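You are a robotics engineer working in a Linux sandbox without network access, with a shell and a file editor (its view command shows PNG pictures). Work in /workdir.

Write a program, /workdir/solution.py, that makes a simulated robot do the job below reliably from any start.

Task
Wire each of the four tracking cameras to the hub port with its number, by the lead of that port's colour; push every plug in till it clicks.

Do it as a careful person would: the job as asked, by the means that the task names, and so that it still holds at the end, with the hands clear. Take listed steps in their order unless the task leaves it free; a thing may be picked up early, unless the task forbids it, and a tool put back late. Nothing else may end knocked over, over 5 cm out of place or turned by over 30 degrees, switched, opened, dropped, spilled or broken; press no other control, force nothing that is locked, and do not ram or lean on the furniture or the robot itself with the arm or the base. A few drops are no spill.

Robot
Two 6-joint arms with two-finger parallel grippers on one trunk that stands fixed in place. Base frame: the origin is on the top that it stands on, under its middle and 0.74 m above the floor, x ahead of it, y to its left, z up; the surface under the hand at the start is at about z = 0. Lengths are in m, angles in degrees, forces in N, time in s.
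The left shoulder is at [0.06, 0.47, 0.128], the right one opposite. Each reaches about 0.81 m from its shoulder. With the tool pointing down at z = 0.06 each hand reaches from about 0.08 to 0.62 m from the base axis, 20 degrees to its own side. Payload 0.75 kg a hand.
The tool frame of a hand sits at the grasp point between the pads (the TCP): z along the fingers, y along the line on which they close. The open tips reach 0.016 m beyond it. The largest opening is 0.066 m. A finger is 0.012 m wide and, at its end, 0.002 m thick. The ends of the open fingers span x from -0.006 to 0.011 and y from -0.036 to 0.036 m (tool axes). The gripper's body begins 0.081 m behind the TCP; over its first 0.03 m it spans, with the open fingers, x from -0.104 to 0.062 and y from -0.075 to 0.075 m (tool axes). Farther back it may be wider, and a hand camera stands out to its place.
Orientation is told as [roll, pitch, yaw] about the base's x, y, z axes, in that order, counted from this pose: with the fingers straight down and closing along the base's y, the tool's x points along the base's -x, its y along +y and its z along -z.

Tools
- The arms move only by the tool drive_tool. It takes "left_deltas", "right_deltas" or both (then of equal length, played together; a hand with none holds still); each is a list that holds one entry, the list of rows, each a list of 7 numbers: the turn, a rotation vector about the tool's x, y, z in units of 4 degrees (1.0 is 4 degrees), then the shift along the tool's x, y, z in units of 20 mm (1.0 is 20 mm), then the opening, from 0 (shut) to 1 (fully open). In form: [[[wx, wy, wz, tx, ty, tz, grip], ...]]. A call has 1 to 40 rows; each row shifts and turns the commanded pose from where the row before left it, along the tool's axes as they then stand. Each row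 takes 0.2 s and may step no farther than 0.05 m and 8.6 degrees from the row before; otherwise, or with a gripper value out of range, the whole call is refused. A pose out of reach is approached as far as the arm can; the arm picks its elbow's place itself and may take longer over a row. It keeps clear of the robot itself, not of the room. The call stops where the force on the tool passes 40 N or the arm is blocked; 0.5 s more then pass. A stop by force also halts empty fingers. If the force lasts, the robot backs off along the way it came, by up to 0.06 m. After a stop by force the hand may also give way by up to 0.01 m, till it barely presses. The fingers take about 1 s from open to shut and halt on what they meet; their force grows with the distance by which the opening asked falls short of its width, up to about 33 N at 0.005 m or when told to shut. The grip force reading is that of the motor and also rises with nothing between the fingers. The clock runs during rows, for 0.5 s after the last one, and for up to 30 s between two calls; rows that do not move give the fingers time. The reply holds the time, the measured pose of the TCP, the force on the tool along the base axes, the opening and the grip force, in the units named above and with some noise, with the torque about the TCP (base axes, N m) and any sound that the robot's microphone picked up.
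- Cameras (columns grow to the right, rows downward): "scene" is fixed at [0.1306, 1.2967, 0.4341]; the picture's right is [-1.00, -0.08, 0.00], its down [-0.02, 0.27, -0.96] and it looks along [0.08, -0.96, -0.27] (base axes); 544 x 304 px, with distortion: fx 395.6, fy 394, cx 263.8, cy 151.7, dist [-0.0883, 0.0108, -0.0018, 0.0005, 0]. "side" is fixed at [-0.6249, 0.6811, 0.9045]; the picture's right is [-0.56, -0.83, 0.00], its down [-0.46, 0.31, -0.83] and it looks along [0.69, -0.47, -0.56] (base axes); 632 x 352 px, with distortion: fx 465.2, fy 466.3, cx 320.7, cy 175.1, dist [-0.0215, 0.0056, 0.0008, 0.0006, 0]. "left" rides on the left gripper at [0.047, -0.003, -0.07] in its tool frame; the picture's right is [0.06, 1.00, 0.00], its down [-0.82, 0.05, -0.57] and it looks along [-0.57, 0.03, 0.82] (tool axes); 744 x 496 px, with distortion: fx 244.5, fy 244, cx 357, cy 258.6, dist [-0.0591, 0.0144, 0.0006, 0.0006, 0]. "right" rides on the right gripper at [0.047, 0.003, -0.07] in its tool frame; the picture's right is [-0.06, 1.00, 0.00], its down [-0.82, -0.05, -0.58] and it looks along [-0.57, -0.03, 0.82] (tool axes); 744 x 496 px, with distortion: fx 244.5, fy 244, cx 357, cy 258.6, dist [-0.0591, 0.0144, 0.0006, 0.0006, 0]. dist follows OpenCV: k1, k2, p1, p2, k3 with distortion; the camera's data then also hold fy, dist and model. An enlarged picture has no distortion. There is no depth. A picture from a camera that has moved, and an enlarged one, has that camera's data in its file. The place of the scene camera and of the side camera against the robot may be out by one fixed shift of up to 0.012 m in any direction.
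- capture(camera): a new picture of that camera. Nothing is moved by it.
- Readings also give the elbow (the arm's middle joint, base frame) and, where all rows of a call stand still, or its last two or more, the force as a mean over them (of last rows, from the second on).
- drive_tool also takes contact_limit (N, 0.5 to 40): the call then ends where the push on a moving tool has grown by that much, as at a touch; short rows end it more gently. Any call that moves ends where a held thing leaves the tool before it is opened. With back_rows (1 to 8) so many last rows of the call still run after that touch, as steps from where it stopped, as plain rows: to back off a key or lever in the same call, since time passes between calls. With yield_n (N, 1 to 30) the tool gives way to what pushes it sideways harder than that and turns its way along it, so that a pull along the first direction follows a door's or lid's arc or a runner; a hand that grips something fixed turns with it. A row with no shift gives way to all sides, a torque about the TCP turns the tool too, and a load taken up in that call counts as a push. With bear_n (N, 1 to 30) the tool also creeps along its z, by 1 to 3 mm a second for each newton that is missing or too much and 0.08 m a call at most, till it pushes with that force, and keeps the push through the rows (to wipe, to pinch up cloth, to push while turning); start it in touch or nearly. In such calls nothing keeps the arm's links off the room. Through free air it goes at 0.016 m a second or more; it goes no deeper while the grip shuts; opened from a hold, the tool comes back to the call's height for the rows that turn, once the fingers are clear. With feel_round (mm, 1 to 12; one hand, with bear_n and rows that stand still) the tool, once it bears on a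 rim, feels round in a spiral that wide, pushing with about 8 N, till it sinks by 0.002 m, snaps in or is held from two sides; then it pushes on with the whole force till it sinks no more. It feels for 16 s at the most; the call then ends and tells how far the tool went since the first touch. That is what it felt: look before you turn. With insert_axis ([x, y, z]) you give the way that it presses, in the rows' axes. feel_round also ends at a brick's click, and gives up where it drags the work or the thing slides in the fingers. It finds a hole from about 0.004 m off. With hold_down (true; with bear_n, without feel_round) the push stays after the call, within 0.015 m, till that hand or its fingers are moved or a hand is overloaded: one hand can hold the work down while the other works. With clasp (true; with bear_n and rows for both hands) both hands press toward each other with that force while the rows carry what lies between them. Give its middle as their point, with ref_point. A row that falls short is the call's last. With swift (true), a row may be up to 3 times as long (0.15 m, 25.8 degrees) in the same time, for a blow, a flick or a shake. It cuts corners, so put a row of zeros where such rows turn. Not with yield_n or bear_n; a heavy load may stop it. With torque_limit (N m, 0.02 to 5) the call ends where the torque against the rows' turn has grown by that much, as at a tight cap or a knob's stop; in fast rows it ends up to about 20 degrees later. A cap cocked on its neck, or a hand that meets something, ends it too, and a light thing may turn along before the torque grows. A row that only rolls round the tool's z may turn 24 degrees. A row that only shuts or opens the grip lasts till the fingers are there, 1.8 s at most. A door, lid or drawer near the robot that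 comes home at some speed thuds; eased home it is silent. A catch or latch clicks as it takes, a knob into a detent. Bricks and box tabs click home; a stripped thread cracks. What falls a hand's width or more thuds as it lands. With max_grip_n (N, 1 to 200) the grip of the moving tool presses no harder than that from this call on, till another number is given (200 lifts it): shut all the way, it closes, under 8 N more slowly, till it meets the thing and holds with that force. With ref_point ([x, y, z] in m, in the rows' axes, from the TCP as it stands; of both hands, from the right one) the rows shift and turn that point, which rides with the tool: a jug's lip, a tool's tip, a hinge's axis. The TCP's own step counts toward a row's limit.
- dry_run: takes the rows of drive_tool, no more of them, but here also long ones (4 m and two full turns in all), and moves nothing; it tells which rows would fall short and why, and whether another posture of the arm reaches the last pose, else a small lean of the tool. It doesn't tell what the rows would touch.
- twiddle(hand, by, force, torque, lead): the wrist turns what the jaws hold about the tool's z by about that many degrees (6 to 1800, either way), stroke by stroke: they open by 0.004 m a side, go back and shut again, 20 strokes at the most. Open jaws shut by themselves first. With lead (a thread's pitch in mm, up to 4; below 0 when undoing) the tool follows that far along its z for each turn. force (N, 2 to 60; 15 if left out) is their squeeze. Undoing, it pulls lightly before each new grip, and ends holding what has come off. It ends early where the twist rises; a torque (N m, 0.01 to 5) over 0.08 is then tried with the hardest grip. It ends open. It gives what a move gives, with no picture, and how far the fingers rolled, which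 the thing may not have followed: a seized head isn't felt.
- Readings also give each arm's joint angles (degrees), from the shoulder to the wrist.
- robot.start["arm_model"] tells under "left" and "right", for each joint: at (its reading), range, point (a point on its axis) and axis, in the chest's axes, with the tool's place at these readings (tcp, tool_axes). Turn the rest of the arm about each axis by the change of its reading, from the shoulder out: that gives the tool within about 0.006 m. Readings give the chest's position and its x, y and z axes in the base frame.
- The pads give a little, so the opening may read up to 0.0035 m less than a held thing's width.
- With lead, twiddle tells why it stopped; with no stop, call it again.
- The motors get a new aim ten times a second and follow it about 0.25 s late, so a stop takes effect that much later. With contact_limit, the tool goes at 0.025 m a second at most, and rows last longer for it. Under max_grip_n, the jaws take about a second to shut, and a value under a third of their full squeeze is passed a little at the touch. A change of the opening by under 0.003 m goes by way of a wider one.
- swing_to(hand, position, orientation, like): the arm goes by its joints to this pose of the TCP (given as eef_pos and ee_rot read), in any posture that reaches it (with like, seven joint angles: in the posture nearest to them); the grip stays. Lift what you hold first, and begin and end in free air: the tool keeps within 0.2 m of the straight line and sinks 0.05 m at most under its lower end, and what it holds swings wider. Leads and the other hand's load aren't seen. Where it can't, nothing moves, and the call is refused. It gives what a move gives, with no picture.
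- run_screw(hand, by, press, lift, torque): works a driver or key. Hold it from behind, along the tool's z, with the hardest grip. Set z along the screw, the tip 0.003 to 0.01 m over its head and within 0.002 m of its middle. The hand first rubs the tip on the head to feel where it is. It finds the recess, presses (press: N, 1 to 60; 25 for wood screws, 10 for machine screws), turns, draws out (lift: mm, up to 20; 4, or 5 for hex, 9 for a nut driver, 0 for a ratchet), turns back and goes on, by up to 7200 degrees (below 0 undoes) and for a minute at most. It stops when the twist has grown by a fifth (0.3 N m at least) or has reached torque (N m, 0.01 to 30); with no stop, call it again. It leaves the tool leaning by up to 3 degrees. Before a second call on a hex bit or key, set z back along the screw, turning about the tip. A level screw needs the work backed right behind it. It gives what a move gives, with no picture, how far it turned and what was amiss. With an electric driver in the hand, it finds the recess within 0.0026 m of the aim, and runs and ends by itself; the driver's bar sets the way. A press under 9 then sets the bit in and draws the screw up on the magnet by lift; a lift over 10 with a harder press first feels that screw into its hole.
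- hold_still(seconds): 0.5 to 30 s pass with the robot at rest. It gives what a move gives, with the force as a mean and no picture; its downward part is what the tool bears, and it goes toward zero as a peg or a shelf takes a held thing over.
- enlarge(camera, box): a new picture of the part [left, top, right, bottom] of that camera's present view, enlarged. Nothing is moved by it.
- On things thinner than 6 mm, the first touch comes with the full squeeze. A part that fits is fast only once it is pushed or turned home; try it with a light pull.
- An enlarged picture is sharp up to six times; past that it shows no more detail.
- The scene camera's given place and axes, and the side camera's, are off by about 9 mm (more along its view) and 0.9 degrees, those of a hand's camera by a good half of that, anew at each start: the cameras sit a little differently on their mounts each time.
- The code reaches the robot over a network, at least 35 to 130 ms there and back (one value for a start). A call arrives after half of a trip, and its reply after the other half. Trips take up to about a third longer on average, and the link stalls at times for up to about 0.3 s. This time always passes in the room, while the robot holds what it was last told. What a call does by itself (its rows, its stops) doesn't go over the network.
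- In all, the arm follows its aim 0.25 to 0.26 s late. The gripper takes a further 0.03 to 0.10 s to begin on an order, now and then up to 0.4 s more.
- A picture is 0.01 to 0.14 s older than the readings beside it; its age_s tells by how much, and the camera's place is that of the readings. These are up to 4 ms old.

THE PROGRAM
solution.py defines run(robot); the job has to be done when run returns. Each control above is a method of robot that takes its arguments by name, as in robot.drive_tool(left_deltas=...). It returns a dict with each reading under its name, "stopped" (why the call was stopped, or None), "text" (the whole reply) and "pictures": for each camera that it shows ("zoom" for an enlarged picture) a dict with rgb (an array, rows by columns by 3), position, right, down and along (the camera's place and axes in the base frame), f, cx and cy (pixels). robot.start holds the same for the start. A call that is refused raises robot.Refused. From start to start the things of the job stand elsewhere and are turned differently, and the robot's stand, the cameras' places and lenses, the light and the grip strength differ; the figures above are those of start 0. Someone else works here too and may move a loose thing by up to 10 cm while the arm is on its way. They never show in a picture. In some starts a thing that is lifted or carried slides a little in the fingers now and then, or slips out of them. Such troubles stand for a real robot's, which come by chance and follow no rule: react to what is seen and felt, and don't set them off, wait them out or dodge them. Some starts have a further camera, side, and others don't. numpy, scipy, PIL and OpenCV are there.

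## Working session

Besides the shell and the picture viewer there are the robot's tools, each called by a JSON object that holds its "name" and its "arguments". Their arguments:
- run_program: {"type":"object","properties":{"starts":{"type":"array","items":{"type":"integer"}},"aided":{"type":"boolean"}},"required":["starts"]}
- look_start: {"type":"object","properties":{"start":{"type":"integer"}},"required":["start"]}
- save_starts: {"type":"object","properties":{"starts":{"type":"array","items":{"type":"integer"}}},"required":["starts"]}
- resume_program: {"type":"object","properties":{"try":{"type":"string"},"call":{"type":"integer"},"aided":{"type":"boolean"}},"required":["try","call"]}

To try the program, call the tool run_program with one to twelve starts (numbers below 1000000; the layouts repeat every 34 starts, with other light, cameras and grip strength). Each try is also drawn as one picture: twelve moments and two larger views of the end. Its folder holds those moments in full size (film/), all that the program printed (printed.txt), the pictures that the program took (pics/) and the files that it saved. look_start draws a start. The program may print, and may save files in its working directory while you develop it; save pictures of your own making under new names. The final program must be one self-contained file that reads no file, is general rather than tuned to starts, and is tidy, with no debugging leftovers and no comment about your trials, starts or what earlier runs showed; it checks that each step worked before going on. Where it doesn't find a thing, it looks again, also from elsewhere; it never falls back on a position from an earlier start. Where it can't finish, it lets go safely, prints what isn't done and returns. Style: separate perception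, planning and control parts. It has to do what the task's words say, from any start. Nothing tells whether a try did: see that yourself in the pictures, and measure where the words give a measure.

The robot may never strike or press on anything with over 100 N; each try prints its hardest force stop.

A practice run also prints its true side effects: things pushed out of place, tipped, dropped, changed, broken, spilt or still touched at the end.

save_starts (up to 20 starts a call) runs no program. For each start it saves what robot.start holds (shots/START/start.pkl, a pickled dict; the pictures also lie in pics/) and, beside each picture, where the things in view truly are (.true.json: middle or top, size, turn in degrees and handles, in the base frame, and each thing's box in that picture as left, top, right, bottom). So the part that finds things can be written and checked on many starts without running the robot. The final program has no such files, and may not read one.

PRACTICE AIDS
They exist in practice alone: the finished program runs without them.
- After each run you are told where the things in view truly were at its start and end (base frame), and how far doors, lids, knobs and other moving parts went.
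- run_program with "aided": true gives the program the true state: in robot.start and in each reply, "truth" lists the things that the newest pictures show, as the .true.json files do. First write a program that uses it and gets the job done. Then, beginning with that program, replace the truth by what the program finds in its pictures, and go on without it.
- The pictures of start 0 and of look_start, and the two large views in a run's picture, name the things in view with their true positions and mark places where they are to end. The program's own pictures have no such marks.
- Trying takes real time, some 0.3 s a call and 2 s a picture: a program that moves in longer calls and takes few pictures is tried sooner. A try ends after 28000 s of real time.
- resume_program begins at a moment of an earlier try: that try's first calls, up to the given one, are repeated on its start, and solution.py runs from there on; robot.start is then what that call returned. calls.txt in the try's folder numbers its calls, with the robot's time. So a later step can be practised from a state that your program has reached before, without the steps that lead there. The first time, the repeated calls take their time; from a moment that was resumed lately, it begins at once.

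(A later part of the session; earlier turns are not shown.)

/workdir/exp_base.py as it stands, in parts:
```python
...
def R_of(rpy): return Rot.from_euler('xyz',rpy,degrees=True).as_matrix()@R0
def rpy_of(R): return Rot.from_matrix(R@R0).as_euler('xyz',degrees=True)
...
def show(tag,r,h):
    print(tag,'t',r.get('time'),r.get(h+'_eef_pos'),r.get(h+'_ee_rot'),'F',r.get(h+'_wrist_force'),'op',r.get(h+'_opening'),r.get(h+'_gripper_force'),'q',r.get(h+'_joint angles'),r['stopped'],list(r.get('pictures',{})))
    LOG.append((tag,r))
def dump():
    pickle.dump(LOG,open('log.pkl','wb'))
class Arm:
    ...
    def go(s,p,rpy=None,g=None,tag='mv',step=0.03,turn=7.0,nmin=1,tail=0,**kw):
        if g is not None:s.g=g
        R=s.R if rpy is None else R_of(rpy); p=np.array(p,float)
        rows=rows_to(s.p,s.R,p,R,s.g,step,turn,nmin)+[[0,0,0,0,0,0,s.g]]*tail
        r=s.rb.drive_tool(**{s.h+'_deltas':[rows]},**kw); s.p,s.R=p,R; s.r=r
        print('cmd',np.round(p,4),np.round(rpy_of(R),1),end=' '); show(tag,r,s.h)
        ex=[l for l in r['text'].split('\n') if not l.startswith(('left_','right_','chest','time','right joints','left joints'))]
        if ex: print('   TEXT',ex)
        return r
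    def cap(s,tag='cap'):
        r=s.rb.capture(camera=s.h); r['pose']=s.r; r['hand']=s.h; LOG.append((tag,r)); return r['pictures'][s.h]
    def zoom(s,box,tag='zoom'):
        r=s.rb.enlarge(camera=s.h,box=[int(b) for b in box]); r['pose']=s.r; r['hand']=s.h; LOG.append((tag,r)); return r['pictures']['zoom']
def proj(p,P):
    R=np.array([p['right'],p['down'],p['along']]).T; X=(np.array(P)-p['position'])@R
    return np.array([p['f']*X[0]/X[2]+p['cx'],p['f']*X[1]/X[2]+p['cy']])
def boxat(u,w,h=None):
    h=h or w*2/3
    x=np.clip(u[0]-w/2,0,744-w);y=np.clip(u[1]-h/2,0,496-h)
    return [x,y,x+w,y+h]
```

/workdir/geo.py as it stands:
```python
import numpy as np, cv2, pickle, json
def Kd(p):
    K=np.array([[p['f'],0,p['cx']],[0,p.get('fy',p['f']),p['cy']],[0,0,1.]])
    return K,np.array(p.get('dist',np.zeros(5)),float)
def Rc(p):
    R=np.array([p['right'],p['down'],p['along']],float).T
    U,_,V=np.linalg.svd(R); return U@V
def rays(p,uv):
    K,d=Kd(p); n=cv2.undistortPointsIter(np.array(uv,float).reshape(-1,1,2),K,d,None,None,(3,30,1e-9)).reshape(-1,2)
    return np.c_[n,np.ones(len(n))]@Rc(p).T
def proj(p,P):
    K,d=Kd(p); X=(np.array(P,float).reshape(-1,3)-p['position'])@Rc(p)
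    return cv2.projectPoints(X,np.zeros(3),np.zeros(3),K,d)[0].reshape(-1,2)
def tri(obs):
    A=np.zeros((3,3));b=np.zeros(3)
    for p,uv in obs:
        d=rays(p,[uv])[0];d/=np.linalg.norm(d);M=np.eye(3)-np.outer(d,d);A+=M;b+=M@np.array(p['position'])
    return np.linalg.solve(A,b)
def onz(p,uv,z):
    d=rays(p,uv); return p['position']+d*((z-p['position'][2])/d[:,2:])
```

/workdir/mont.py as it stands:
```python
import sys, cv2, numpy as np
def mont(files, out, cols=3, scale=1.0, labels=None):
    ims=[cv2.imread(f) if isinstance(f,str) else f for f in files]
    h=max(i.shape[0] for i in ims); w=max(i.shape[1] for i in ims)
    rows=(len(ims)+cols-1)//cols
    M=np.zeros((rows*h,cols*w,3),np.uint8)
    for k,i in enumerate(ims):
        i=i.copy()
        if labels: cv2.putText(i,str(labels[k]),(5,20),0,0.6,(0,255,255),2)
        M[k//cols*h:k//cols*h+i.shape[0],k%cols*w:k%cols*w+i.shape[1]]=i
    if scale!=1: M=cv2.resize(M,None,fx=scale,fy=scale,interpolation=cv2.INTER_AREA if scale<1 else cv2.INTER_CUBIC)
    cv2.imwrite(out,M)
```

```bash
cd /workdir; ls runs; ls runs/004_start0/pics | grep png | tr '\n' ' '; cut -c1-200 runs/004_start0/printed.txt
```

```text
003_start0
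004_start0
000_left.png 000_right.png 000_scene.png 000_side.png 002_right.png 003_zoom.png 005_right.png 006_zoom.png 009_right.png 010_zoom.png 012_right.png 013_zoom.png 015_right.png 016_zoom.png 019_right.png 020_zoom.png 022_right.png 024_right.png 026_right.png 054_right.png 056_right.png 059_left.png 061_left.png 063_left.png 066_left.png 068_left.png cmd [ 0.3   -0.175  0.06 ] [0. 0. 0.] mv t 3.0 [0.3552, -0.0445, 0.2192] [-2.8, 1.8, 0.4] F [-4.4, -6.3, -5.7] op 0.0659 0.2 q [55.3, 54.2, 0.0, 2.7, -0.1, 126.5, 54.8] stopped in row 8 (right hand): 
   TEXT ['stops so far: 1', 'stopped in row 8 (right hand): the arm was blocked; the commanded pose is now the measured one']
cmd [ 0.291 -0.175  0.05 ] [  0.   0. -90.] mv t 4.1 [0.3552, -0.0445, 0.2191] [-2.9, 1.9, 0.4] F [-4.3, -6.7, -5.7] op 0.0659 0.1 q [55.3, 54.2, 0.0, 2.8, -0.1, 126.4, 54.8] None []
   TEXT ['right hand out of reach, approached as far as the arm can: row 1 (row 1: joint 3, 5 at its end (1 is at the shoulder); short by 0.001 m and 7.0 degrees)', 'stops so far: 1']
cmd [ 0.38  -0.145  0.05 ] [0. 0. 0.] mv t 5.4 [0.3556, -0.0396, 0.2104] [-3.1, 2.7, 6.6] F [-1.3, -0.7, -5.8] op 0.0659 0.0 q [55.5, 51.8, 0.0, 9.8, 0.0, 122.6, 48.8] None []
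   TEXT ['right hand out of reach, approached as far as the arm can: row 2 (row 2: the arm is stretched; short by 0.008 m and 7.0 degrees)', 'stops so far: 1']
cmd [ 0.39  -0.145  0.045] [  0. -25.   0.] mv t 7.1 [0.3674, -0.0238, 0.2233] [-8.7, -15.5, 7.6] F [6.9, 13.7, 11.7] op 0.0659 0.1 q [61.9, 55.0, 0.0, 2.3, -20.3, 119.3, 44.9] None []
   TEXT ['stops so far: 1']
cmd [ 0.37 -0.11  0.05] [  0. -25. -20.] mv t 8.6 [0.3386, -0.0042, 0.2208] [-4.8, -23.3, -10.8] F [6.8, 14.2, 11.5] op 0.0659 0.1 q [67.6, 56.0, 0.0, 2.3, -27.4, 118.9, 65.4] None []
   TEXT ['stops so far: 1']
cmd [ 0.37 -0.18  0.05] [  0. -25.  20.] mv t 10.7 [0.3637, -0.041, 0.227] [-10.2, -5.7, 25.8] F [2.8, 5.1, -2.8] op 0.0659 0.1 q [59.1, 54.0, 0.0, 2.3, -14.0, 123.9, 26.0] None []
   TEXT ['stops so far: 1']
cmd [ 0.33 -0.1   0.08] [  0. -25.   0.] mv t 12.4 [0.2998, 0.01, 0.2392] [-8.2, -19.2, 9.9] F [1.6, 5.5, -2.0] op 0.0659 0.1 q [71.1, 53.7, 0.0, 2.3, -24.1, 119.8, 49.6] None []
   TEXT ['stops so far: 1']
cmd [0.33 0.   0.08] [  0. -25.   0.] mv t 13.7 [0.293, 0.0357, 0.2376] [-3.9, -23.0, 9.1] F [-1.2, -6.0, -9.0] op 0.0659 0.1 q [73.1, 52.1, 0.0, 6.6, -24.3, 112.6, 53.6] None []
   TEXT ['right hand out of reach, approached as far as the arm can: row 2 (row 2: the arm is stretched; short by 0.016 m and 0.0 degrees)', 'stops so far: 1']
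cmd [0.38 0.02 0.05] [  0. -25.   0.] mv t 14.7 [0.2947, 0.0401, 0.2318] [-3.6, -22.9, 9.4] F [-1.0, -4.9, -7.7] op 0.0659 0.1 q [73.0, 52.2, 0.0, 7.7, -23.7, 111.2, 53.8] None []
   TEXT ['right hand out of reach, approached as far as the arm can: row 1 (row 1: the arm is stretched; short by 0.012 m and 0.0 degrees)', 'stops so far: 1']
cmd [ 0.33 -0.1   0.08] [  0. -15.   0.] mv t 16.5 [0.2955, -0.0269, 0.2816] [-5.5, -12.7, 7.9] F [2.8, 6.6, -0.1] op 0.0659 0.0 q [67.4, 48.1, 0.0, 2.2, -17.2, 126.8, 49.4] None []
   TEXT ['stops so far: 1']
cmd [ 0.33 -0.1   0.08] [  0. -15.   0.] small t 17.4 [0.2954, -0.0269, 0.2818] [-5.5, -12.7, 8.0] F [1.5, 6.1, -0.5] op 0.0659 0.1 q [67.4, 48.1, 0.0, 2.2, -17.1, 126.8, 49.4] None []
   TEXT ['stops so far: 1']
cmd [ 0.33  -0.099  0.08 ] [  0. -15.   0.] small t 18.2 [0.2953, -0.0269, 0.282] [-5.4, -12.7, 8.0] F [3.5, 7.1, -1.0] op 0.0659 0.1 q [67.4, 48.0, 0.0, 2.2, -17.1, 126.8, 49.4] None []
   TEXT ['stops so far: 1']
cmd [ 0.33  -0.098  0.08 ] [  0. -15.   0.] small t 19.0 [0.2953, -0.027, 0.2821] [-5.4, -12.7, 8.0] F [2.3, 6.3, -1.3] op 0.0659 0.0 q [67.4, 48.0, 0.0, 2.2, -17.1, 126.8, 49.4] None []
   TEXT ['stops so far: 1']
cmd [ 0.33  -0.097  0.08 ] [  0. -15.   0.] small t 19.9 [0.2952, -0.027, 0.2822] [-5.4, -12.7, 8.0] F [2.7, 5.5, 0.1] op 0.0659 0.0 q [67.4, 48.0, 0.0, 2.2, -17.1, 126.8, 49.4] None []
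   TEXT ['stops so far: 1']
cmd [ 0.33  -0.096  0.08 ] [  0. -15.   0.] small t 20.7 [0.2952, -0.0271, 0.2824] [-5.4, -12.7, 8.0] F [2.0, 7.1, 0.0] op 0.0659 0.0 q [67.4, 48.0, 0.0, 2.2, -17.1, 126.8, 49.3] None []
   TEXT ['stops so far: 1']
cmd [ 0.33  -0.097  0.08 ] [  0. -15.   0.] small t 21.5 [0.2951, -0.0271, 0.2825] [-5.4, -12.7, 8.0] F [3.5, 6.4, -0.4] op 0.0659 0.0 q [67.4, 48.0, 0.0, 2.2, -17.1, 126.8, 49.3] None []
   TEXT ['stops so far: 1']
cmd [ 0.33  -0.098  0.08 ] [  0. -15.   0.] small t 22.4 [0.2951, -0.0271, 0.2827] [-5.4, -12.7, 8.0] F [2.6, 6.9, 0.7] op 0.0659 0.0 q [67.4, 48.0, 0.0, 2.2, -17.1, 126.8, 49.3] None []
   TEXT ['stops so far: 1']
cmd [ 0.33  -0.099  0.08 ] [  0. -15.   0.] small t 23.2 [0.2953, -0.0271, 0.2829] [-5.3, -12.7, 8.0] F [2.4, 7.4, 0.8] op 0.0659 0.1 q [67.4, 47.9, 0.0, 2.2, -17.1, 126.8, 49.3] None []
   TEXT ['stops so far: 1']
cmd [ 0.33 -0.1   0.08] [  0. -15.   0.] small t 24.2 [0.2953, -0.0271, 0.2831] [-5.3, -12.7, 8.0] F [3.6, 6.8, 1.0] op 0.0659 0.0 q [67.4, 47.9, 0.0, 2.2, -17.1, 126.8, 49.3] None []
   TEXT ['stops so far: 1']
cmd [ 0.33  -0.1    0.081] [  0. -15.   0.] small t 25.0 [0.2953, -0.0272, 0.2832] [-5.3, -12.7, 8.0] F [3.3, 6.0, 1.8] op 0.0659 0.0 q [67.4, 47.9, 0.0, 2.2, -17.1, 126.8, 49.3] None []
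   TEXT ['stops so far: 1']
cmd [ 0.33  -0.1    0.082] [  0. -15.   0.] small t 25.8 [0.2952, -0.0272, 0.2834] [-5.3, -12.8, 8.0] F [2.3, 6.8, 1.1] op 0.0659 0.0 q [67.4, 47.9, 0.0, 2.2, -17.1, 126.8, 49.3] None []
   TEXT ['stops so far: 1']
cmd [ 0.33  -0.1    0.083] [  0. -15.   0.] small t 26.7 [0.2952, -0.0272, 0.2834] [-5.3, -12.8, 8.0] F [2.9, 7.9, 0.9] op 0.0659 0.1 q [67.4, 47.9, 0.0, 2.2, -17.1, 126.8, 49.3] None []
   TEXT ['stops so far: 1']
cmd [ 0.33  -0.1    0.082] [  0. -15.   0.] small t 27.5 [0.2952, -0.0273, 0.2836] [-5.3, -12.8, 8.0] F [3.0, 7.2, 1.3] op 0.0659 0.0 q [67.4, 47.9, 0.0, 2.2, -17.1, 126.8, 49.3] None []
   TEXT ['stops so far: 1']
cmd [ 0.33  -0.1    0.081] [  0. -15.   0.] small t 28.3 [0.2952, -0.0273, 0.2837] [-5.3, -12.8, 8.0] F [3.1, 7.2, 1.1] op 0.0659 0.1 q [67.4, 47.8, 0.0, 2.2, -17.1, 126.8, 49.3] None []
   TEXT ['stops so far: 1']
cmd [ 0.33 -0.1   0.08] [  0. -15.   0.] small t 29.1 [0.2952, -0.0274, 0.2838] [-5.2, -12.8, 8.0] F [3.3, 7.8, 1.4] op 0.0659 0.1 q [67.4, 47.8, 0.0, 2.2, -17.1, 126.8, 49.3] None []
   TEXT ['stops so far: 1']
cmd [ 0.33  -0.1    0.079] [  0. -15.   0.] small t 30.0 [0.2951, -0.0274, 0.2839] [-5.2, -12.8, 8.0] F [2.8, 7.2, 2.1] op 0.0659 0.1 q [67.4, 47.8, 0.0, 2.2, -17.1, 126.8, 49.3] None []
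   TEXT ['stops so far: 1']
cmd [ 0.331 -0.1    0.079] [  0. -15.   0.] small t 30.8 [0.295, -0.0274, 0.2843] [-5.2, -12.8, 8.0] F [2.3, 7.3, 1.8] op 0.0659 0.0 q [67.4, 47.8, 0.0, 2.2, -17.1, 126.8, 49.3] None []
   TEXT ['stops so far: 1']
cmd [ 0.332 -0.1    0.079] [  0. -15.   0.] small t 31.6 [0.295, -0.0275, 0.2844] [-5.2, -12.8, 8.0] F [3.1, 7.2, 2.7] op 0.0659 0.0 q [67.4, 47.8, 0.0, 2.2, -17.1, 126.8, 49.3] None []
   TEXT ['stops so far: 1']
cmd [ 0.333 -0.1    0.079] [  0. -15.   0.] small t 32.4 [0.295, -0.0275, 0.2845] [-5.2, -12.8, 8.0] F [3.0, 8.3, 1.8] op 0.0659 0.2 q [67.4, 47.8, 0.0, 2.2, -17.1, 126.8, 49.3] None []
   TEXT ['stops so far: 1']
cmd [ 0.333 -0.1    0.079] [  0. -15.   0.] small t 33.3 [0.295, -0.0275, 0.2846] [-5.2, -12.8, 8.0] F [2.0, 8.7, 2.0] op 0.0659 0.1 q [67.4, 47.8, 0.0, 2.2, -17.1, 126.8, 49.3] None []
   TEXT ['stops so far: 1']
cmd [ 0.333 -0.1    0.079] [  0. -15.   0.] small t 34.1 [0.295, -0.0276, 0.2847] [-5.2, -12.8, 8.0] F [2.7, 7.4, 2.2] op 0.0659 0.0 q [67.4, 47.7, 0.0, 2.2, -17.1, 126.8, 49.3] None []
   TEXT ['stops so far: 1']
cmd [ 0.25 -0.2   0.15] [  0. -35.   0.] mv t 36.2 [0.2636, -0.0727, 0.396] [-8.1, -32.2, 9.5] F [-0.6, -4.0, -5.9] op 0.0659 0.0 q [76.9, 37.2, 0.0, 2.1, -42.6, 127.0, 39.2] stopped in row 5 (right h
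   TEXT ['stops so far: 2', 'stopped in row 5 (right hand): the arm was blocked; the commanded pose is now the measured one']
cmd [ 0.22 -0.2   0.25] [  0. -10.   0.] mv t 37.2 [0.2627, -0.069, 0.3924] [-8.5, -31.4, 10.0] F [-1.0, -2.7, -9.5] op 0.0659 0.0 q [76.9, 35.4, 0.0, 6.7, -40.8, 125.6, 41.2] None []
   TEXT ['right hand out of reach, approached as far as the arm can: row 1 (row 1: the arm is stretched; short by 0.025 m and 6.0 degrees)', 'stops so far: 2']
cmd [0.25 0.1  0.15] [  0. -25.   0.] mv t 39.6 [0.2498, 0.1028, 0.1516] [0.4, -24.8, -0.3] F [-0.6, 6.0, 0.1] op 0.0659 0.1 q [73.9, 7.0, 0.0, 99.6, -25.7, 68.5, 82.2] None []
   TEXT ['stops so far: 2']
cmd [0.33 0.1  0.08] [  0. -25.   0.] mv t 41.2 [0.3292, 0.1021, 0.0815] [0.2, -24.8, 0.2] F [-4.9, 6.4, 0.3] op 0.0659 0.0 q [63.3, 17.0, 0.0, 99.6, -27.3, 55.1, 77.7] None []
   TEXT ['stops so far: 2']
cmd [0.33 0.25 0.08] [  0. -25.   0.] mv t 43.0 [0.331, 0.2484, 0.0799] [0.2, -24.8, 0.0] F [5.6, -7.1, -1.0] op 0.0659 0.1 q [49.9, -3.1, 0.0, 127.5, -28.3, 42.8, 68.7] None []
   TEXT ['stops so far: 2']
cmd [0.33 0.36 0.08] [  0. -25.   0.] mv t 44.6 [0.3302, 0.3567, 0.081] [-0.3, -25.0, 0.3] F [5.6, -4.8, 0.1] op 0.0659 0.1 q [31.3, -16.8, 0.0, 141.4, -21.9, 35.7, 47.2] None []
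   TEXT ['stops so far: 2']
cmd [0.25 0.3  0.15] [  0. -25.   0.] mv t 46.4 [0.2507, 0.3017, 0.1472] [0.6, -24.7, -0.3] F [1.3, 1.3, -5.3] op 0.0659 0.0 q [57.8, -27.2, 0.0, 135.3, -24.2, 60.8, 67.4] None []
   TEXT ['stops so far: 2']
```

```bash
cd /workdir; cat >> exp_base.py <<'E'
class Kin:
    J=[0,1,3,4,5,6]
    def __init__(s,start,h):
        m=start['arm_model'][h]; c=np.array(start['chest position'])
        s.at=np.array(m['at']); s.pt=np.array(m['point'])+c; s.ax=np.array(m['axis']); s.tcp=np.array(m['tcp'])+c
        s.R=np.array(m['tool_axes']).T; s.rng=np.array(m['range'])
    def fk(s,q):
        R=np.eye(3);t=np.zeros(3);A=[];P=[]
        for j in s.J:
            a=s.ax[j]/np.linalg.norm(s.ax[j]);A.append(R@a);P.append(R@s.pt[j]+t)
            Q=cv2.Rodrigues(a*np.radians(q[j]-s.at[j]))[0]
            t=t+R@(s.pt[j]-Q@s.pt[j]);R=R@Q
        p=R@s.tcp+t;A=np.array(A)
        return p,R@s.R,np.vstack([np.cross(A,p-np.array(P)).T,A.T])
    def ik(s,p,R,q):
        q=np.array(q,float)
        for _ in range(60):
            p0,Ra,Jm=s.fk(q); e=np.r_[p-p0,Rot.from_matrix(R@Ra.T).as_rotvec()]
            if np.linalg.norm(e)<1e-4: return q
            d=np.linalg.solve(Jm.T@Jm+1e-5*np.eye(6),Jm.T@e); d*=min(1,0.3/np.abs(d).max())
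            q[s.J]+=np.degrees(d)
        return None
def unfold(a,p,rpy):
    k=Kin(a.rb.start,a.h); q=k.ik(np.array(p),R_of(rpy),[50,0,0,90,0,90,50]); print('ik',np.round(q,1))
    r=a.rb.swing_to(hand=a.h,position=list(p),orientation=list(rpy),like=[float(v) for v in q]); a.p=np.array(p);a.R=R_of(rpy);a.r=r; show('swing',r,a.h); print([l for l in r['text'].split('\n') if not l.startswith(('left_','right_','chest','time','right joints','left joints'))])
E
sed -i "s/,r\['stopped'\],list(r.get('pictures',{})))/,r['stopped'] or '')/" exp_base.py
cat exp_base.py > solution.py; cat >> solution.py <<'E'
def run(robot):
    a=Arm(robot,'right')
    S=[0.425,-0.145,0.042]
    unfold(a,[0.24,-0.2,0.2],[0,0,0]); a.cap()
    a.go([0.30,-0.175,0.06],[0,0,0]); p=a.cap(); a.zoom(boxat(proj(p,[0.291,-0.178,0.008]),200))
    a.go([0.291,-0.175,0.05],[0,0,-90]); p=a.cap(); a.zoom(boxat(proj(p,[0.291,-0.178,0.008]),200))
    for P,rpy in [([0.37,-0.145,0.06],[0,0,0]),([0.39,-0.145,0.045],[0,-25,0]),([0.37,-0.11,0.05],[0,-25,-20]),([0.37,-0.18,0.05],[0,-25,20])]:
        a.go(P,rpy); p=a.cap(); a.zoom(boxat(proj(p,S),200))
    a.go([0.33,-0.1,0.08],[0,-25,0]); a.cap()
    a.go([0.33,0.0,0.08],[0,-25,0]); a.cap()
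    a.go([0.38,0.02,0.05],[0,-25,0]); a.cap()
    a.go([0.33,-0.1,0.08],[0,-15,0])
    for d in [(0,0,0),(0,.001,0),(0,.001,0),(0,.001,0),(0,.001,0),(0,-.001,0),(0,-.001,0),(0,-.001,0),(0,-.001,0),(0,0,.001),(0,0,.001),(0,0,.001),(0,0,-.001),(0,0,-.001),(0,0,-.001),(0,0,-.001),(.001,0,0),(.001,0,0),(.001,0,0),(0,0,0),(0,0,0)]:
        a.go(a.p+d,tag='small')
    a.go([0.25,-0.2,0.15],[0,-35,0]); a.cap()
    a.go([0.22,-0.2,0.25],[0,-10,0]); a.cap()
    dump()
E
```

```text
(no output)
```

{"name": "run_program", "arguments": {"starts": [0]}}

```text
start 0: the program ran to its end; ended at 45 s after 52 calls; force stops 0; side effects: none; picture: runs/005_start0/film.png
truly, at the start (base frame, m): blue lead middle [0.161, -0.041, 0.003]; blue plug middle [0.189, 0.279, 0.008], turned -3.0 degrees; blue plug middle [0.127, -0.361, 0.008], turned 174.0 degrees; red lead middle [0.22, 0.048, 0.003]; red plug middle [0.201, 0.369, 0.008], turned 14.0 degrees; red plug middle [0.228, -0.274, 0.008], turned -178.0 degrees; green lead middle [0.314, 0.147, 0.003]; green plug middle [0.339, 0.467, 0.008], turned -4.0 degrees; green plug middle [0.291, -0.175, 0.008], turned 176.0 degrees; yellow lead middle [0.328, -0.023, 0.003]; yellow plug middle [0.355, 0.298, 0.008], turned -5.0 degrees; yellow plug middle [0.299, -0.343, 0.008], turned 175.0 degrees
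truly, at the end (base frame, m): blue lead middle [0.161, -0.041, 0.003]; blue plug middle [0.189, 0.279, 0.008], turned -3.0 degrees; blue plug middle [0.127, -0.361, 0.008], turned 174.0 degrees; red lead middle [0.22, 0.048, 0.003]; red plug middle [0.201, 0.369, 0.008], turned 14.0 degrees; red plug middle [0.228, -0.274, 0.008], turned -178.0 degrees; green lead middle [0.314, 0.147, 0.003]; green plug middle [0.339, 0.467, 0.008], turned -4.0 degrees; green plug middle [0.291, -0.175, 0.008], turned 176.0 degrees; yellow lead middle [0.328, -0.023, 0.003]; yellow plug middle [0.355, 0.298, 0.008], turned -5.0 degrees; yellow plug middle [0.299, -0.343, 0.008], turned 175.0 degrees
1    0.081] [  0. -15.   0.] small t 32.0 [0.3274, -0.1021, 0.0668] [-1.6, -13.9, 0.1] F [3.9, 6.8, -3.0] op 0.0659 0.0 q [59.6, 20.6, 0.0, 94.5, -14.8, 60.0, 66.5] 
cmd [ 0.33  -0.1    0.082] [  0. -15.   0.] small t 32.9 [0.3274, -0.1021, 0.0669] [-1.6, -13.9, 0.1] F [3.4, 7.9, -4.0] op 0.0659 0.1 q [59.6, 20.6, 0.0, 94.5, -14.8, 60.0, 66.5] 
cmd [ 0.33  -0.1    0.083] [  0. -15.   0.] small t 33.7 [0.3268, -0.1034, 0.067] [-1.9, -13.7, 0.1] F [0.6, 2.3, -4.4] op 0.0659 0.1 q [59.6, 20.6, 0.0, 94.5, -14.7, 60.4, 66.4] 
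cmd [ 0.33  -0.1    0.082] [  0. -15.   0.] small t 34.5 [0.3269, -0.1033, 0.0672] [-1.9, -13.8, 0.1] F [1.3, 4.2, -3.4] op 0.0659 0.0 q [59.6, 20.5, 0.0, 94.5, -14.7, 60.4, 66.4] 
cmd [ 0.33  -0.1    0.081] [  0. -15.   0.] small t 35.4 [0.327, -0.1031, 0.0673] [-1.8, -13.8, 0.1] F [2.2, 4.2, -1.8] op 0.0659 0.0 q [59.6, 20.5, 0.0, 94.5, -14.7, 60.3, 66.4] 
cmd [ 0.33 -0.1   0.08] [  0. -15.   0.] small t 36.2 [0.327, -0.1026, 0.0677] [-1.7, -13.8, 0.1] F [2.3, 4.1, -1.4] op 0.0659 0.0 q [59.6, 20.5, 0.0, 94.5, -14.7, 60.2, 66.4] 
cmd [ 0.33  -0.1    0.079] [  0. -15.   0.] small t 37.0 [0.3273, -0.1014, 0.0676] [-1.4, -14.0, 0.1] F [2.6, 6.2, -0.8] op 0.0659 0.0 q [59.6, 20.5, 0.0, 94.5, -14.7, 59.9, 66.4] 
cmd [ 0.331 -0.1    0.079] [  0. -15.   0.] small t 37.8 [0.3273, -0.1014, 0.0677] [-1.4, -14.0, 0.1] F [1.4, 4.3, -1.1] op 0.0659 0.0 q [59.5, 20.5, 0.0, 94.5, -14.7, 59.9, 66.4] 
cmd [ 0.332 -0.1    0.079] [  0. -15.   0.] small t 38.6 [0.3274, -0.1014, 0.0677] [-1.4, -14.0, 0.1] F [-0.2, 1.4, -1.5] op 0.0659 0.1 q [59.5, 20.5, 0.0, 94.5, -14.7, 59.9, 66.4] 
cmd [ 0.333 -0.1    0.079] [  0. -15.   0.] small t 39.5 [0.3283, -0.1018, 0.068] [-1.3, -14.0, 0.1] F [-0.4, 1.8, -0.1] op 0.0659 0.0 q [59.4, 20.5, 0.0, 94.5, -14.7, 59.8, 66.3] 
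cmd [ 0.333 -0.1    0.079] [  0. -15.   0.] small t 40.3 [0.3287, -0.102, 0.068] [-1.3, -14.0, 0.1] F [0.5, 2.4, -0.2] op 0.0659 0.1 q [59.4, 20.5, 0.0, 94.5, -14.7, 59.7, 66.2] 
cmd [ 0.333 -0.1    0.079] [  0. -15.   0.] small t 41.1 [0.3288, -0.102, 0.068] [-1.3, -14.0, 0.1] F [-0.1, 2.7, -0.7] op 0.0659 0.1 q [59.4, 20.5, 0.0, 94.5, -14.7, 59.7, 66.2] 
cmd [ 0.25 -0.2   0.15] [  0. -35.   0.] mv t 42.8 [0.2519, -0.2006, 0.1421] [-1.0, -34.2, 0.4] F [3.6, 8.4, 0.3] op 0.0659 0.0 q [73.7, -9.1, 0.0, 124.0, -38.2, 61.4, 91.3] 
cmd [ 0.22 -0.2   0.25] [  0. -10.   0.] mv t 44.4 [0.2185, -0.201, 0.2429] [-1.2, -9.9, 0.3] F [-4.2, -6.4, -4.8] op 0.0659 0.1 q [65.5, -11.2, 0.0, 100.2, -9.4, 88.0, 65.4]
```

```bash
cd /workdir; ls runs; ls runs/005_start0/pics | grep png | tr '\n' ' '; cut -c1-125 runs/005_start0/printed.txt | head -22
```

```text
003_start0
004_start0
005_start0
000_left.png 000_right.png 000_scene.png 000_side.png 002_right.png 004_right.png 005_zoom.png 008_right.png 009_zoom.png 011_right.png 012_zoom.png 015_right.png 016_zoom.png 018_right.png 019_zoom.png 021_right.png 022_zoom.png 025_right.png 027_right.png 029_right.png 057_right.png 059_right.png ik [ 56.3  -6.3   0.  102.6   0.   83.7  56.2]
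swing t 2.6 [0.2424, -0.2003, 0.193] [-1.2, 0.8, 0.0] F [7.1, 8.2, 3.3] op 0.0659 0.2 q [55.9, -5.0, 0.0, 102.6, 0.0, 83.9, 5
[]
cmd [ 0.3   -0.175  0.06 ] [0. 0. 0.] mv t 4.6 [0.298, -0.1758, 0.0571] [-0.5, 0.4, 0.1] F [-1.2, 0.3, 2.4] op 0.0659 0.1 q [
cmd [ 0.291 -0.175  0.05 ] [  0.   0. -90.] mv t 8.1 [0.2921, -0.1775, 0.046] [-0.4, -0.5, -89.6] F [3.2, 1.5, 3.0] op 0.0659
cmd [ 0.37  -0.145  0.06 ] [0. 0. 0.] mv t 11.6 [0.3635, -0.1472, 0.0532] [-0.8, 0.9, -0.2] F [-8.7, -7.5, 0.0] op 0.0659 0.0
cmd [ 0.39  -0.145  0.045] [  0. -25.   0.] mv t 13.3 [0.3889, -0.1489, 0.0306] [-1.6, -23.4, 0.4] F [7.5, 7.9, -2.7] op 0.06
cmd [ 0.37 -0.11  0.05] [  0. -25. -20.] mv t 14.8 [0.3685, -0.1157, 0.0432] [-1.3, -24.7, -19.1] F [-5.0, -10.1, 0.7] op 0.0
cmd [ 0.37 -0.18  0.05] [  0. -25.  20.] mv t 17.1 [0.3657, -0.1793, 0.0397] [-0.9, -23.7, 20.4] F [5.2, 9.5, -3.5] op 0.0659
cmd [ 0.33 -0.1   0.08] [  0. -25.   0.] mv t 18.9 [0.3272, -0.1063, 0.0724] [-1.4, -24.2, 0.6] F [-3.6, -10.2, 0.4] op 0.065
cmd [0.33 0.   0.08] [  0. -25.   0.] mv t 20.5 [0.3285, -0.0061, 0.0703] [-1.4, -24.5, 0.1] F [-5.6, -13.5, -1.0] op 0.0659 
cmd [0.38 0.02 0.05] [  0. -25.   0.] mv t 21.9 [0.3765, 0.016, 0.0388] [-1.5, -24.4, 0.6] F [-8.3, -15.7, -0.3] op 0.0659 0.
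cmd [ 0.33 -0.1   0.08] [  0. -15.   0.] mv t 23.7 [0.3283, -0.101, 0.0666] [-1.5, -14.1, 0.1] F [5.4, 11.0, -2.4] op 0.0659 
cmd [ 0.33 -0.1   0.08] [  0. -15.   0.] small t 24.5 [0.3273, -0.1017, 0.0662] [-1.6, -14.0, 0.1] F [5.8, 11.4, -2.1] op 0.0
cmd [ 0.33  -0.099  0.08 ] [  0. -15.   0.] small t 25.4 [0.3273, -0.1018, 0.0662] [-1.6, -14.0, 0.1] F [4.3, 8.2, -1.6] op 0
cmd [ 0.33  -0.098  0.08 ] [  0. -15.   0.] small t 26.2 [0.3273, -0.1019, 0.0663] [-1.5, -14.0, 0.1] F [3.5, 5.5, -2.3] op 0
cmd [ 0.33  -0.097  0.08 ] [  0. -15.   0.] small t 27.0 [0.3273, -0.102, 0.0664] [-1.6, -13.9, 0.1] F [1.4, 2.0, -3.4] op 0.
cmd [ 0.33  -0.096  0.08 ] [  0. -15.   0.] small t 27.9 [0.3275, -0.1019, 0.0669] [-1.6, -13.9, 0.0] F [-2.9, -4.6, -2.8] op
cmd [ 0.33  -0.097  0.08 ] [  0. -15.   0.] small t 28.7 [0.3276, -0.1018, 0.0671] [-1.6, -13.9, 0.0] F [0.9, 0.0, -2.1] op 0
cmd [ 0.33  -0.098  0.08 ] [  0. -15.   0.] small t 29.5 [0.3276, -0.1017, 0.0672] [-1.6, -13.9, 0.0] F [1.9, 4.2, -1.4] op 0
cmd [ 0.33  -0.099  0.08 ] [  0. -15.   0.] small t 30.4 [0.3277, -0.1015, 0.0673] [-1.5, -14.0, 0.0] F [3.1, 6.3, -1.2] op 0
cmd [ 0.33 -0.1   0.08] [  0. -15.   0.] small t 31.2 [0.3276, -0.1016, 0.0669] [-1.5, -14.0, 0.1] F [4.0, 10.3, -1.6] op 0.0
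```

```bash
cd /workdir; python3 -c "
from mont import *
d='runs/005_start0/pics/'
mont([d+f for f in ['005_zoom.png','009_zoom.png','011_right.png','012_zoom.png','015_right.png','016_zoom.png']],'v/a.png',2,1)
"
```

```text
(no output)
```

View /workdir/v/a.png

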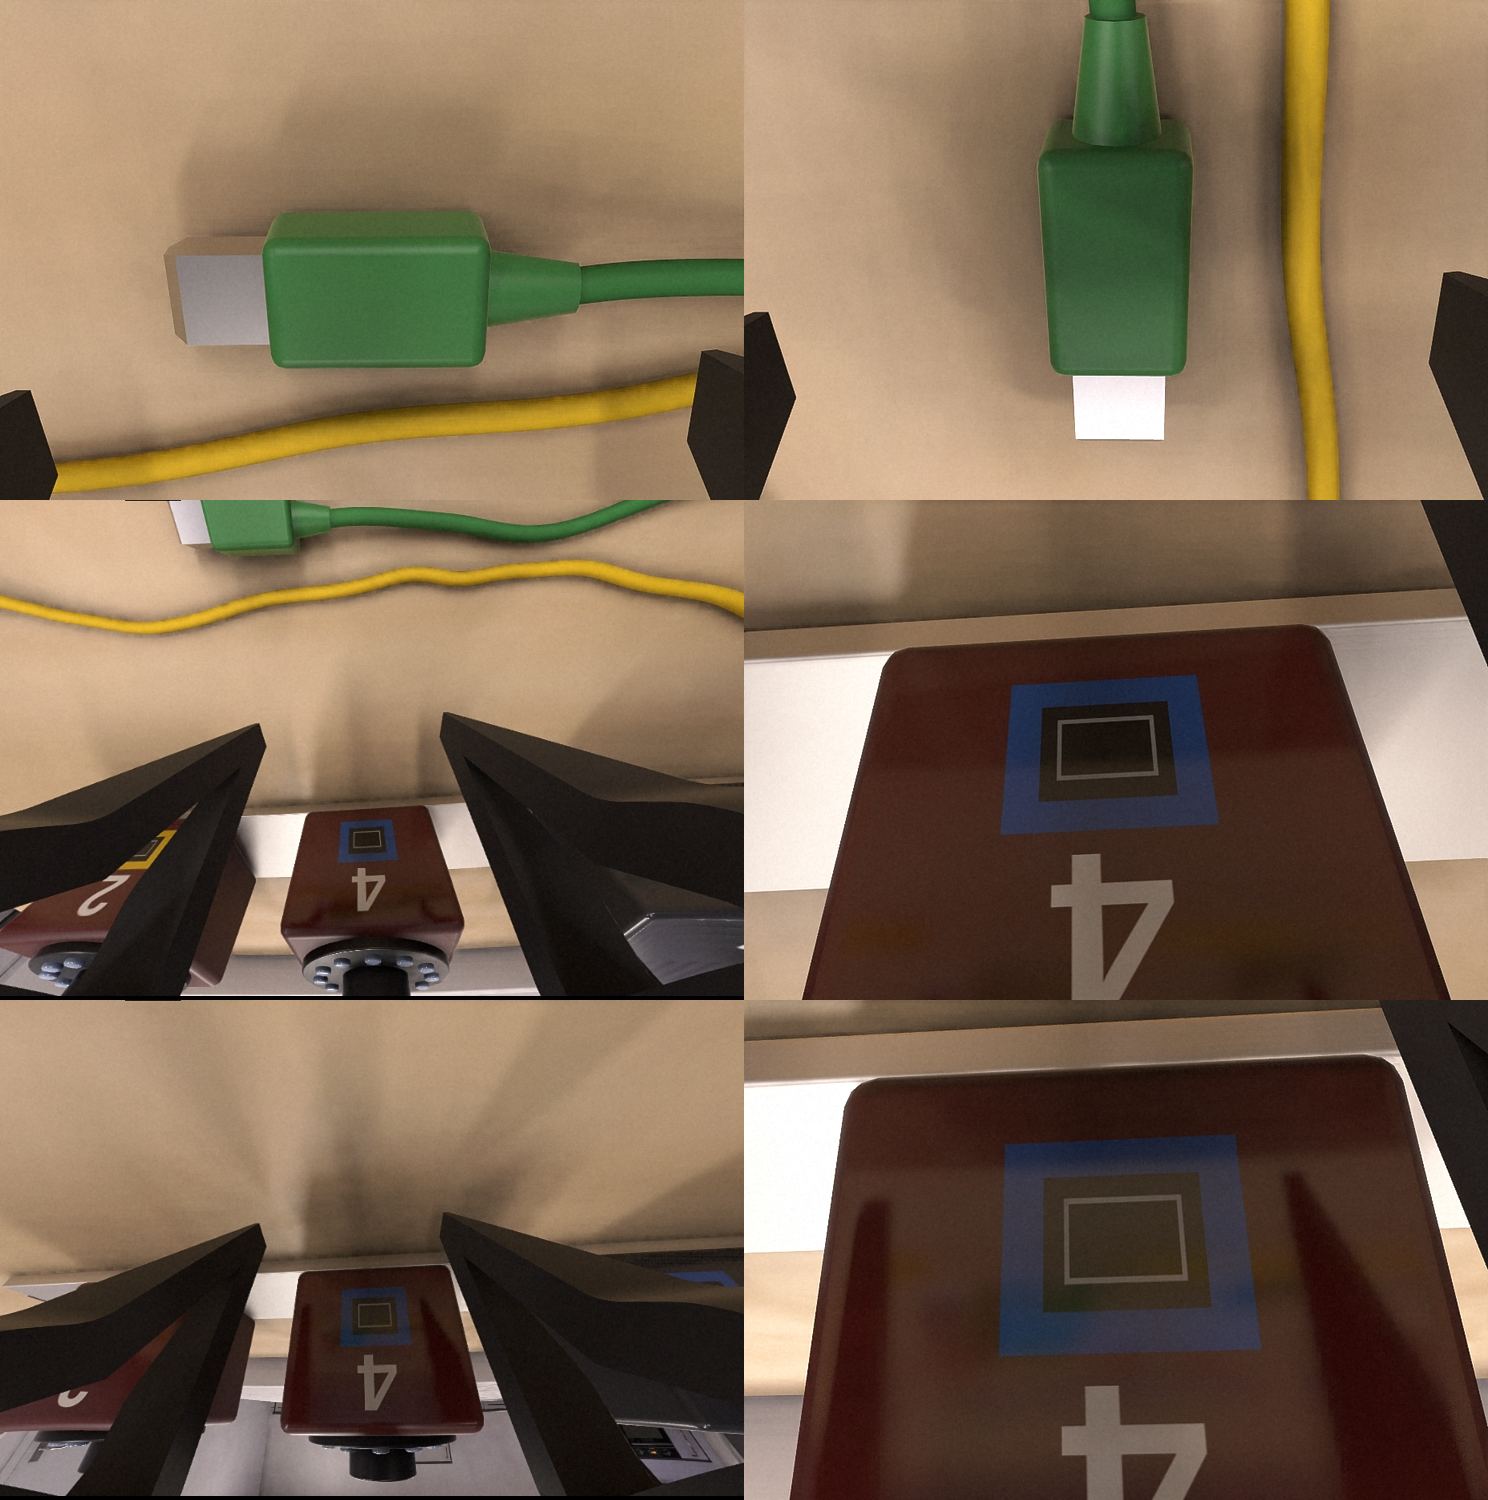

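```bash
cd /workdir; cat > m1.py <<'E'
from geo import *
from scipy.optimize import least_squares
from scipy.spatial.transform import Rotation as Rot
np.set_printoptions(precision=4,suppress=True)
J=lambda n:{k:(np.array(v) if isinstance(v,list) else v) for k,v in json.load(open('runs/005_start0/pics/'+n+'.json')).items()}
p=J('005_zoom')
print('body',onz(p,[(263,303),(488,303),(375,240),(375,367)],0.014))
print('tip',onz(p,[(178,256),(187,344),(265,256),(267,344),(166,256),(175,333)],0.0115))
print('boot',onz(p,[(581,263),(581,312),(490,252),(490,326),(700,260),(700,293)],0.0075))
p=J('009_zoom')
print('body',onz(p,[(1039-744,175),(1192-744,175),(1050-744,365),(1186-744,365),(1115-744,376),(1115-744,148)],0.014))
print('tip',onz(p,[(1074-744,377),(1164-744,377),(1076-744,439),(1164-744,439)],0.0115))
# socket
obs={'012_zoom':[(1012-744,185),(1197-744,175),(1218-744,323),(1001-744,334),(1041-744,208),(1168-744,201),(1177-744,295),(1039-744,301),(1059-744,221),(1152-744,216),(1157-744,273),(1058-744,279)],
'016_zoom':[(1005-744,144),(1235-744,135),(1261-744,349),(999-744,356),(1044-744,178),(1198-744,172),(1211-744,307),(1043-744,312),(1066-744,201),(1180-744,196),(1186-744,279),(1066-744,283)]}
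def model(d):
    out=[]
    for w,h in d.reshape(3,2): out+=[(0,-w,-h),(0,w,-h),(0,w,h),(0,-w,h)]
    return np.array(out)/2
def res(x):
    d=np.r_[0.026,x[:5]];r=[]
    for k,(n,uv) in enumerate(obs.items()):
        t=x[5+6*k:11+6*k]; r.append((proj(J(n),Rot.from_rotvec(t[3:]).apply(model(d))+t[:3])-uv).ravel())
    return np.concatenate(r)
s=least_squares(res,[.024,.018,.016,.013,.009]+[.425,-.145,.04,0,0,0]*2)
print(s.x[:5],np.abs(s.fun).max())
for k in range(2): print(s.x[5+6*k:8+6*k],np.degrees(s.x[8+6*k:11+6*k]))
E
python3 m1.py
```

```text
body [[ 0.294  -0.193   0.014 ]
 [ 0.2956 -0.163   0.014 ]
 [ 0.2864 -0.1775  0.014 ]
 [ 0.3041 -0.1787  0.014 ]]
tip [[ 0.2879 -0.2039  0.0115]
 [ 0.3003 -0.205   0.0115]
 [ 0.2885 -0.1923  0.0115]
 [ 0.3009 -0.1937  0.0115]
 [ 0.2878 -0.2055  0.0115]
 [ 0.2986 -0.2064  0.0115]]
boot [[ 0.2931 -0.1498  0.0075]
 [ 0.3001 -0.1493  0.0075]
 [ 0.2909 -0.1623  0.0075]
 [ 0.3016 -0.1622  0.0075]
 [ 0.2935 -0.1336  0.0075]
 [ 0.2982 -0.133   0.0075]]
body [[ 0.2828 -0.1646  0.014 ]
 [ 0.3006 -0.1655  0.014 ]
 [ 0.2814 -0.1902  0.014 ]
 [ 0.2995 -0.1911  0.014 ]
 [ 0.2899 -0.1923  0.014 ]
 [ 0.2918 -0.1619  0.014 ]]
tip [[ 0.2841 -0.1937  0.0115]
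 [ 0.2965 -0.1943  0.0115]
 [ 0.2835 -0.2042  0.0115]
 [ 0.2962 -0.2048  0.0115]]
[0.0232 0.0171 0.0147 0.0125 0.009 ] 1.781409570830192
[ 0.4143 -0.1462  0.0509] [-0.6461 -0.956   1.4581]
[ 0.4109 -0.1441  0.046 ] [-0.601  -0.5     1.7113]
```

```bash
cd /workdir; sed -i "s/print('cmd',np.round(p,4),np.round(rpy_of(R),1),end=' '); show/show/; s/,'q',r.get(h+'_joint angles')//" exp_base.py
cat >> exp_base.py <<'E'
def settle(a,p,rpy,n=2,**kw):
    p=np.array(p,float); Rw=R_of(rpy)
    for i in range(n):
        e=p-a.r[a.h+'_eef_pos']; Re=Rw@R_of(a.r[a.h+'_ee_rot']).T
        a.go(a.p+e,rpy_of(Re@a.R),tag='settle',**kw)
E
cat exp_base.py > solution.py; cat >> solution.py <<'E'
def run(robot):
    a=Arm(robot,'right')
    unfold(a,[0.24,-0.2,0.2],[0,0,0])
    a.go([0.291,-0.175,0.06],[0,-25,-94],g=0.5); settle(a,[0.291,-0.172,0.045],[0,-25,-94],1); p=a.cap()
    a.go(a.p+[0,0,-0.04],step=0.004,contact_limit=6,tag='touch')
    a.p=np.array(a.r['right_eef_pos']);a.R=R_of(a.r['right_ee_rot'])
    a.go(a.p,tag='still'); a.cap()
    a.go(a.p,g=0,tag='close'); a.cap()
    a.go(a.p+[0,0,0.06]); p=a.cap(); a.zoom(boxat([355,230],200))
    a.go([0.34,-0.145,0.06],[0,-25,0]); settle(a,[0.36,-0.145,0.055],[0,-25,0],1);  a.cap(); a.zoom(boxat([355,250],280))
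    r=robot.capture(camera='side')
    dump()
E
```

```text
(no output)
```

{"name": "run_program", "arguments": {"starts": [0]}}

```text
start 0: the program ran to its end; ended at 18 s after 17 calls; force stops 0; side effects: tracker green lead b is still touched; picture: runs/006_start0/film.png
truly, at the start (base frame, m): blue lead middle [0.161, -0.041, 0.003]; blue plug middle [0.189, 0.279, 0.008], turned -3.0 degrees; blue plug middle [0.127, -0.361, 0.008], turned 174.0 degrees; red lead middle [0.22, 0.048, 0.003]; red plug middle [0.201, 0.369, 0.008], turned 14.0 degrees; red plug middle [0.228, -0.274, 0.008], turned -178.0 degrees; green lead middle [0.314, 0.147, 0.003]; green plug middle [0.339, 0.467, 0.008], turned -4.0 degrees; green plug middle [0.291, -0.175, 0.008], turned 176.0 degrees; yellow lead middle [0.328, -0.023, 0.003]; yellow plug middle [0.355, 0.298, 0.008], turned -5.0 degrees; yellow plug middle [0.299, -0.343, 0.008], turned 175.0 degrees
truly, at the end (base frame, m): blue lead middle [0.161, -0.041, 0.003]; blue plug middle [0.189, 0.279, 0.008], turned -3.0 degrees; blue plug middle [0.127, -0.361, 0.008], turned 174.0 degrees; red lead middle [0.22, 0.048, 0.003]; red plug middle [0.201, 0.369, 0.008], turned 14.0 degrees; red plug middle [0.228, -0.274, 0.008], turned -178.0 degrees; green lead middle [0.284, 0.101, 0.011]; green plug middle [0.334, 0.414, 0.008], turned -11.0 degrees; green plug middle [0.363, -0.151, 0.047], turned -92.0 degrees; yellow lead middle [0.328, -0.023, 0.003]; yellow plug middle [0.355, 0.298, 0.008], turned -5.0 degrees; yellow plug middle [0.299, -0.343, 0.008], turned 175.0 degrees
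ik [ 56.3  -6.3   0.  102.6   0.   83.7  56.2]
swing t 2.6 [0.2424, -0.2004, 0.193] [-1.2, 0.8, 0.0] F [7.1, 8.2, 3.3] op 0.0659 0.2 
[]
mv t 6.0 [0.2864, -0.1782, 0.054] [-0.7, -26.0, -92.7] F [-5.6, -9.6, -0.3] op 0.033 0.0 
settle t 6.9 [0.2911, -0.1732, 0.0457] [-0.1, -24.9, -94.2] F [-7.1, -8.4, 1.2] op 0.033 0.0 
touch t 9.6 [0.2936, -0.1685, 0.0197] [0.3, -24.3, -94.8] F [-0.2, 0.0, 0.5] op 0.033 0.1 stopped in row 10 (right hand): the force on the tool changed by as much as was asked; the commanded pose now lies on the row's line, as far along as the tool got
   TEXT ["stopped in row 10 (right hand): the force on the tool changed by as much as was asked; the commanded pose now lies on the row's line, as far along as the tool got"]
still t 10.4 [0.2934, -0.1684, 0.0197] [0.2, -24.3, -94.8] F [0.4, -0.2, 0.5] op 0.033 0.2 
close t 11.6 [0.2931, -0.1683, 0.0197] [0.1, -24.2, -94.8] F [-2.0, -1.3, -0.1] op 0.0158 32.8 
mv t 12.7 [0.2911, -0.1713, 0.072] [-0.4, -25.3, -94.9] F [0.0, -0.9, -5.9] op 0.0158 32.5 
mv t 16.5 [0.3381, -0.1437, 0.0552] [-0.4, -24.6, -0.2] F [4.4, 10.7, -2.4] op 0.0158 33.4 
settle t 17.4 [0.3579, -0.149, 0.0591] [0.2, -25.0, 0.2] F [-5.5, -7.3, 0.7] op 0.0158 33.3
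```

```bash
cd /workdir; d=$(ls -d runs/* | tail -1); echo $d; ls $d/pics | grep png | tr '\n' ' '; python3 -c "
from mont import *
import glob
f=sorted(glob.glob('$d/pics/0*.png'))[4:]
mont([f[i] for i in (1,2,4,5,6,7)],'v/a.png',2,1)
"
```

```text
runs/006_start0
000_left.png 000_right.png 000_scene.png 000_side.png 005_right.png 008_right.png 011_right.png 013_right.png 014_zoom.png 018_right.png 019_zoom.png 020_side.png 
```

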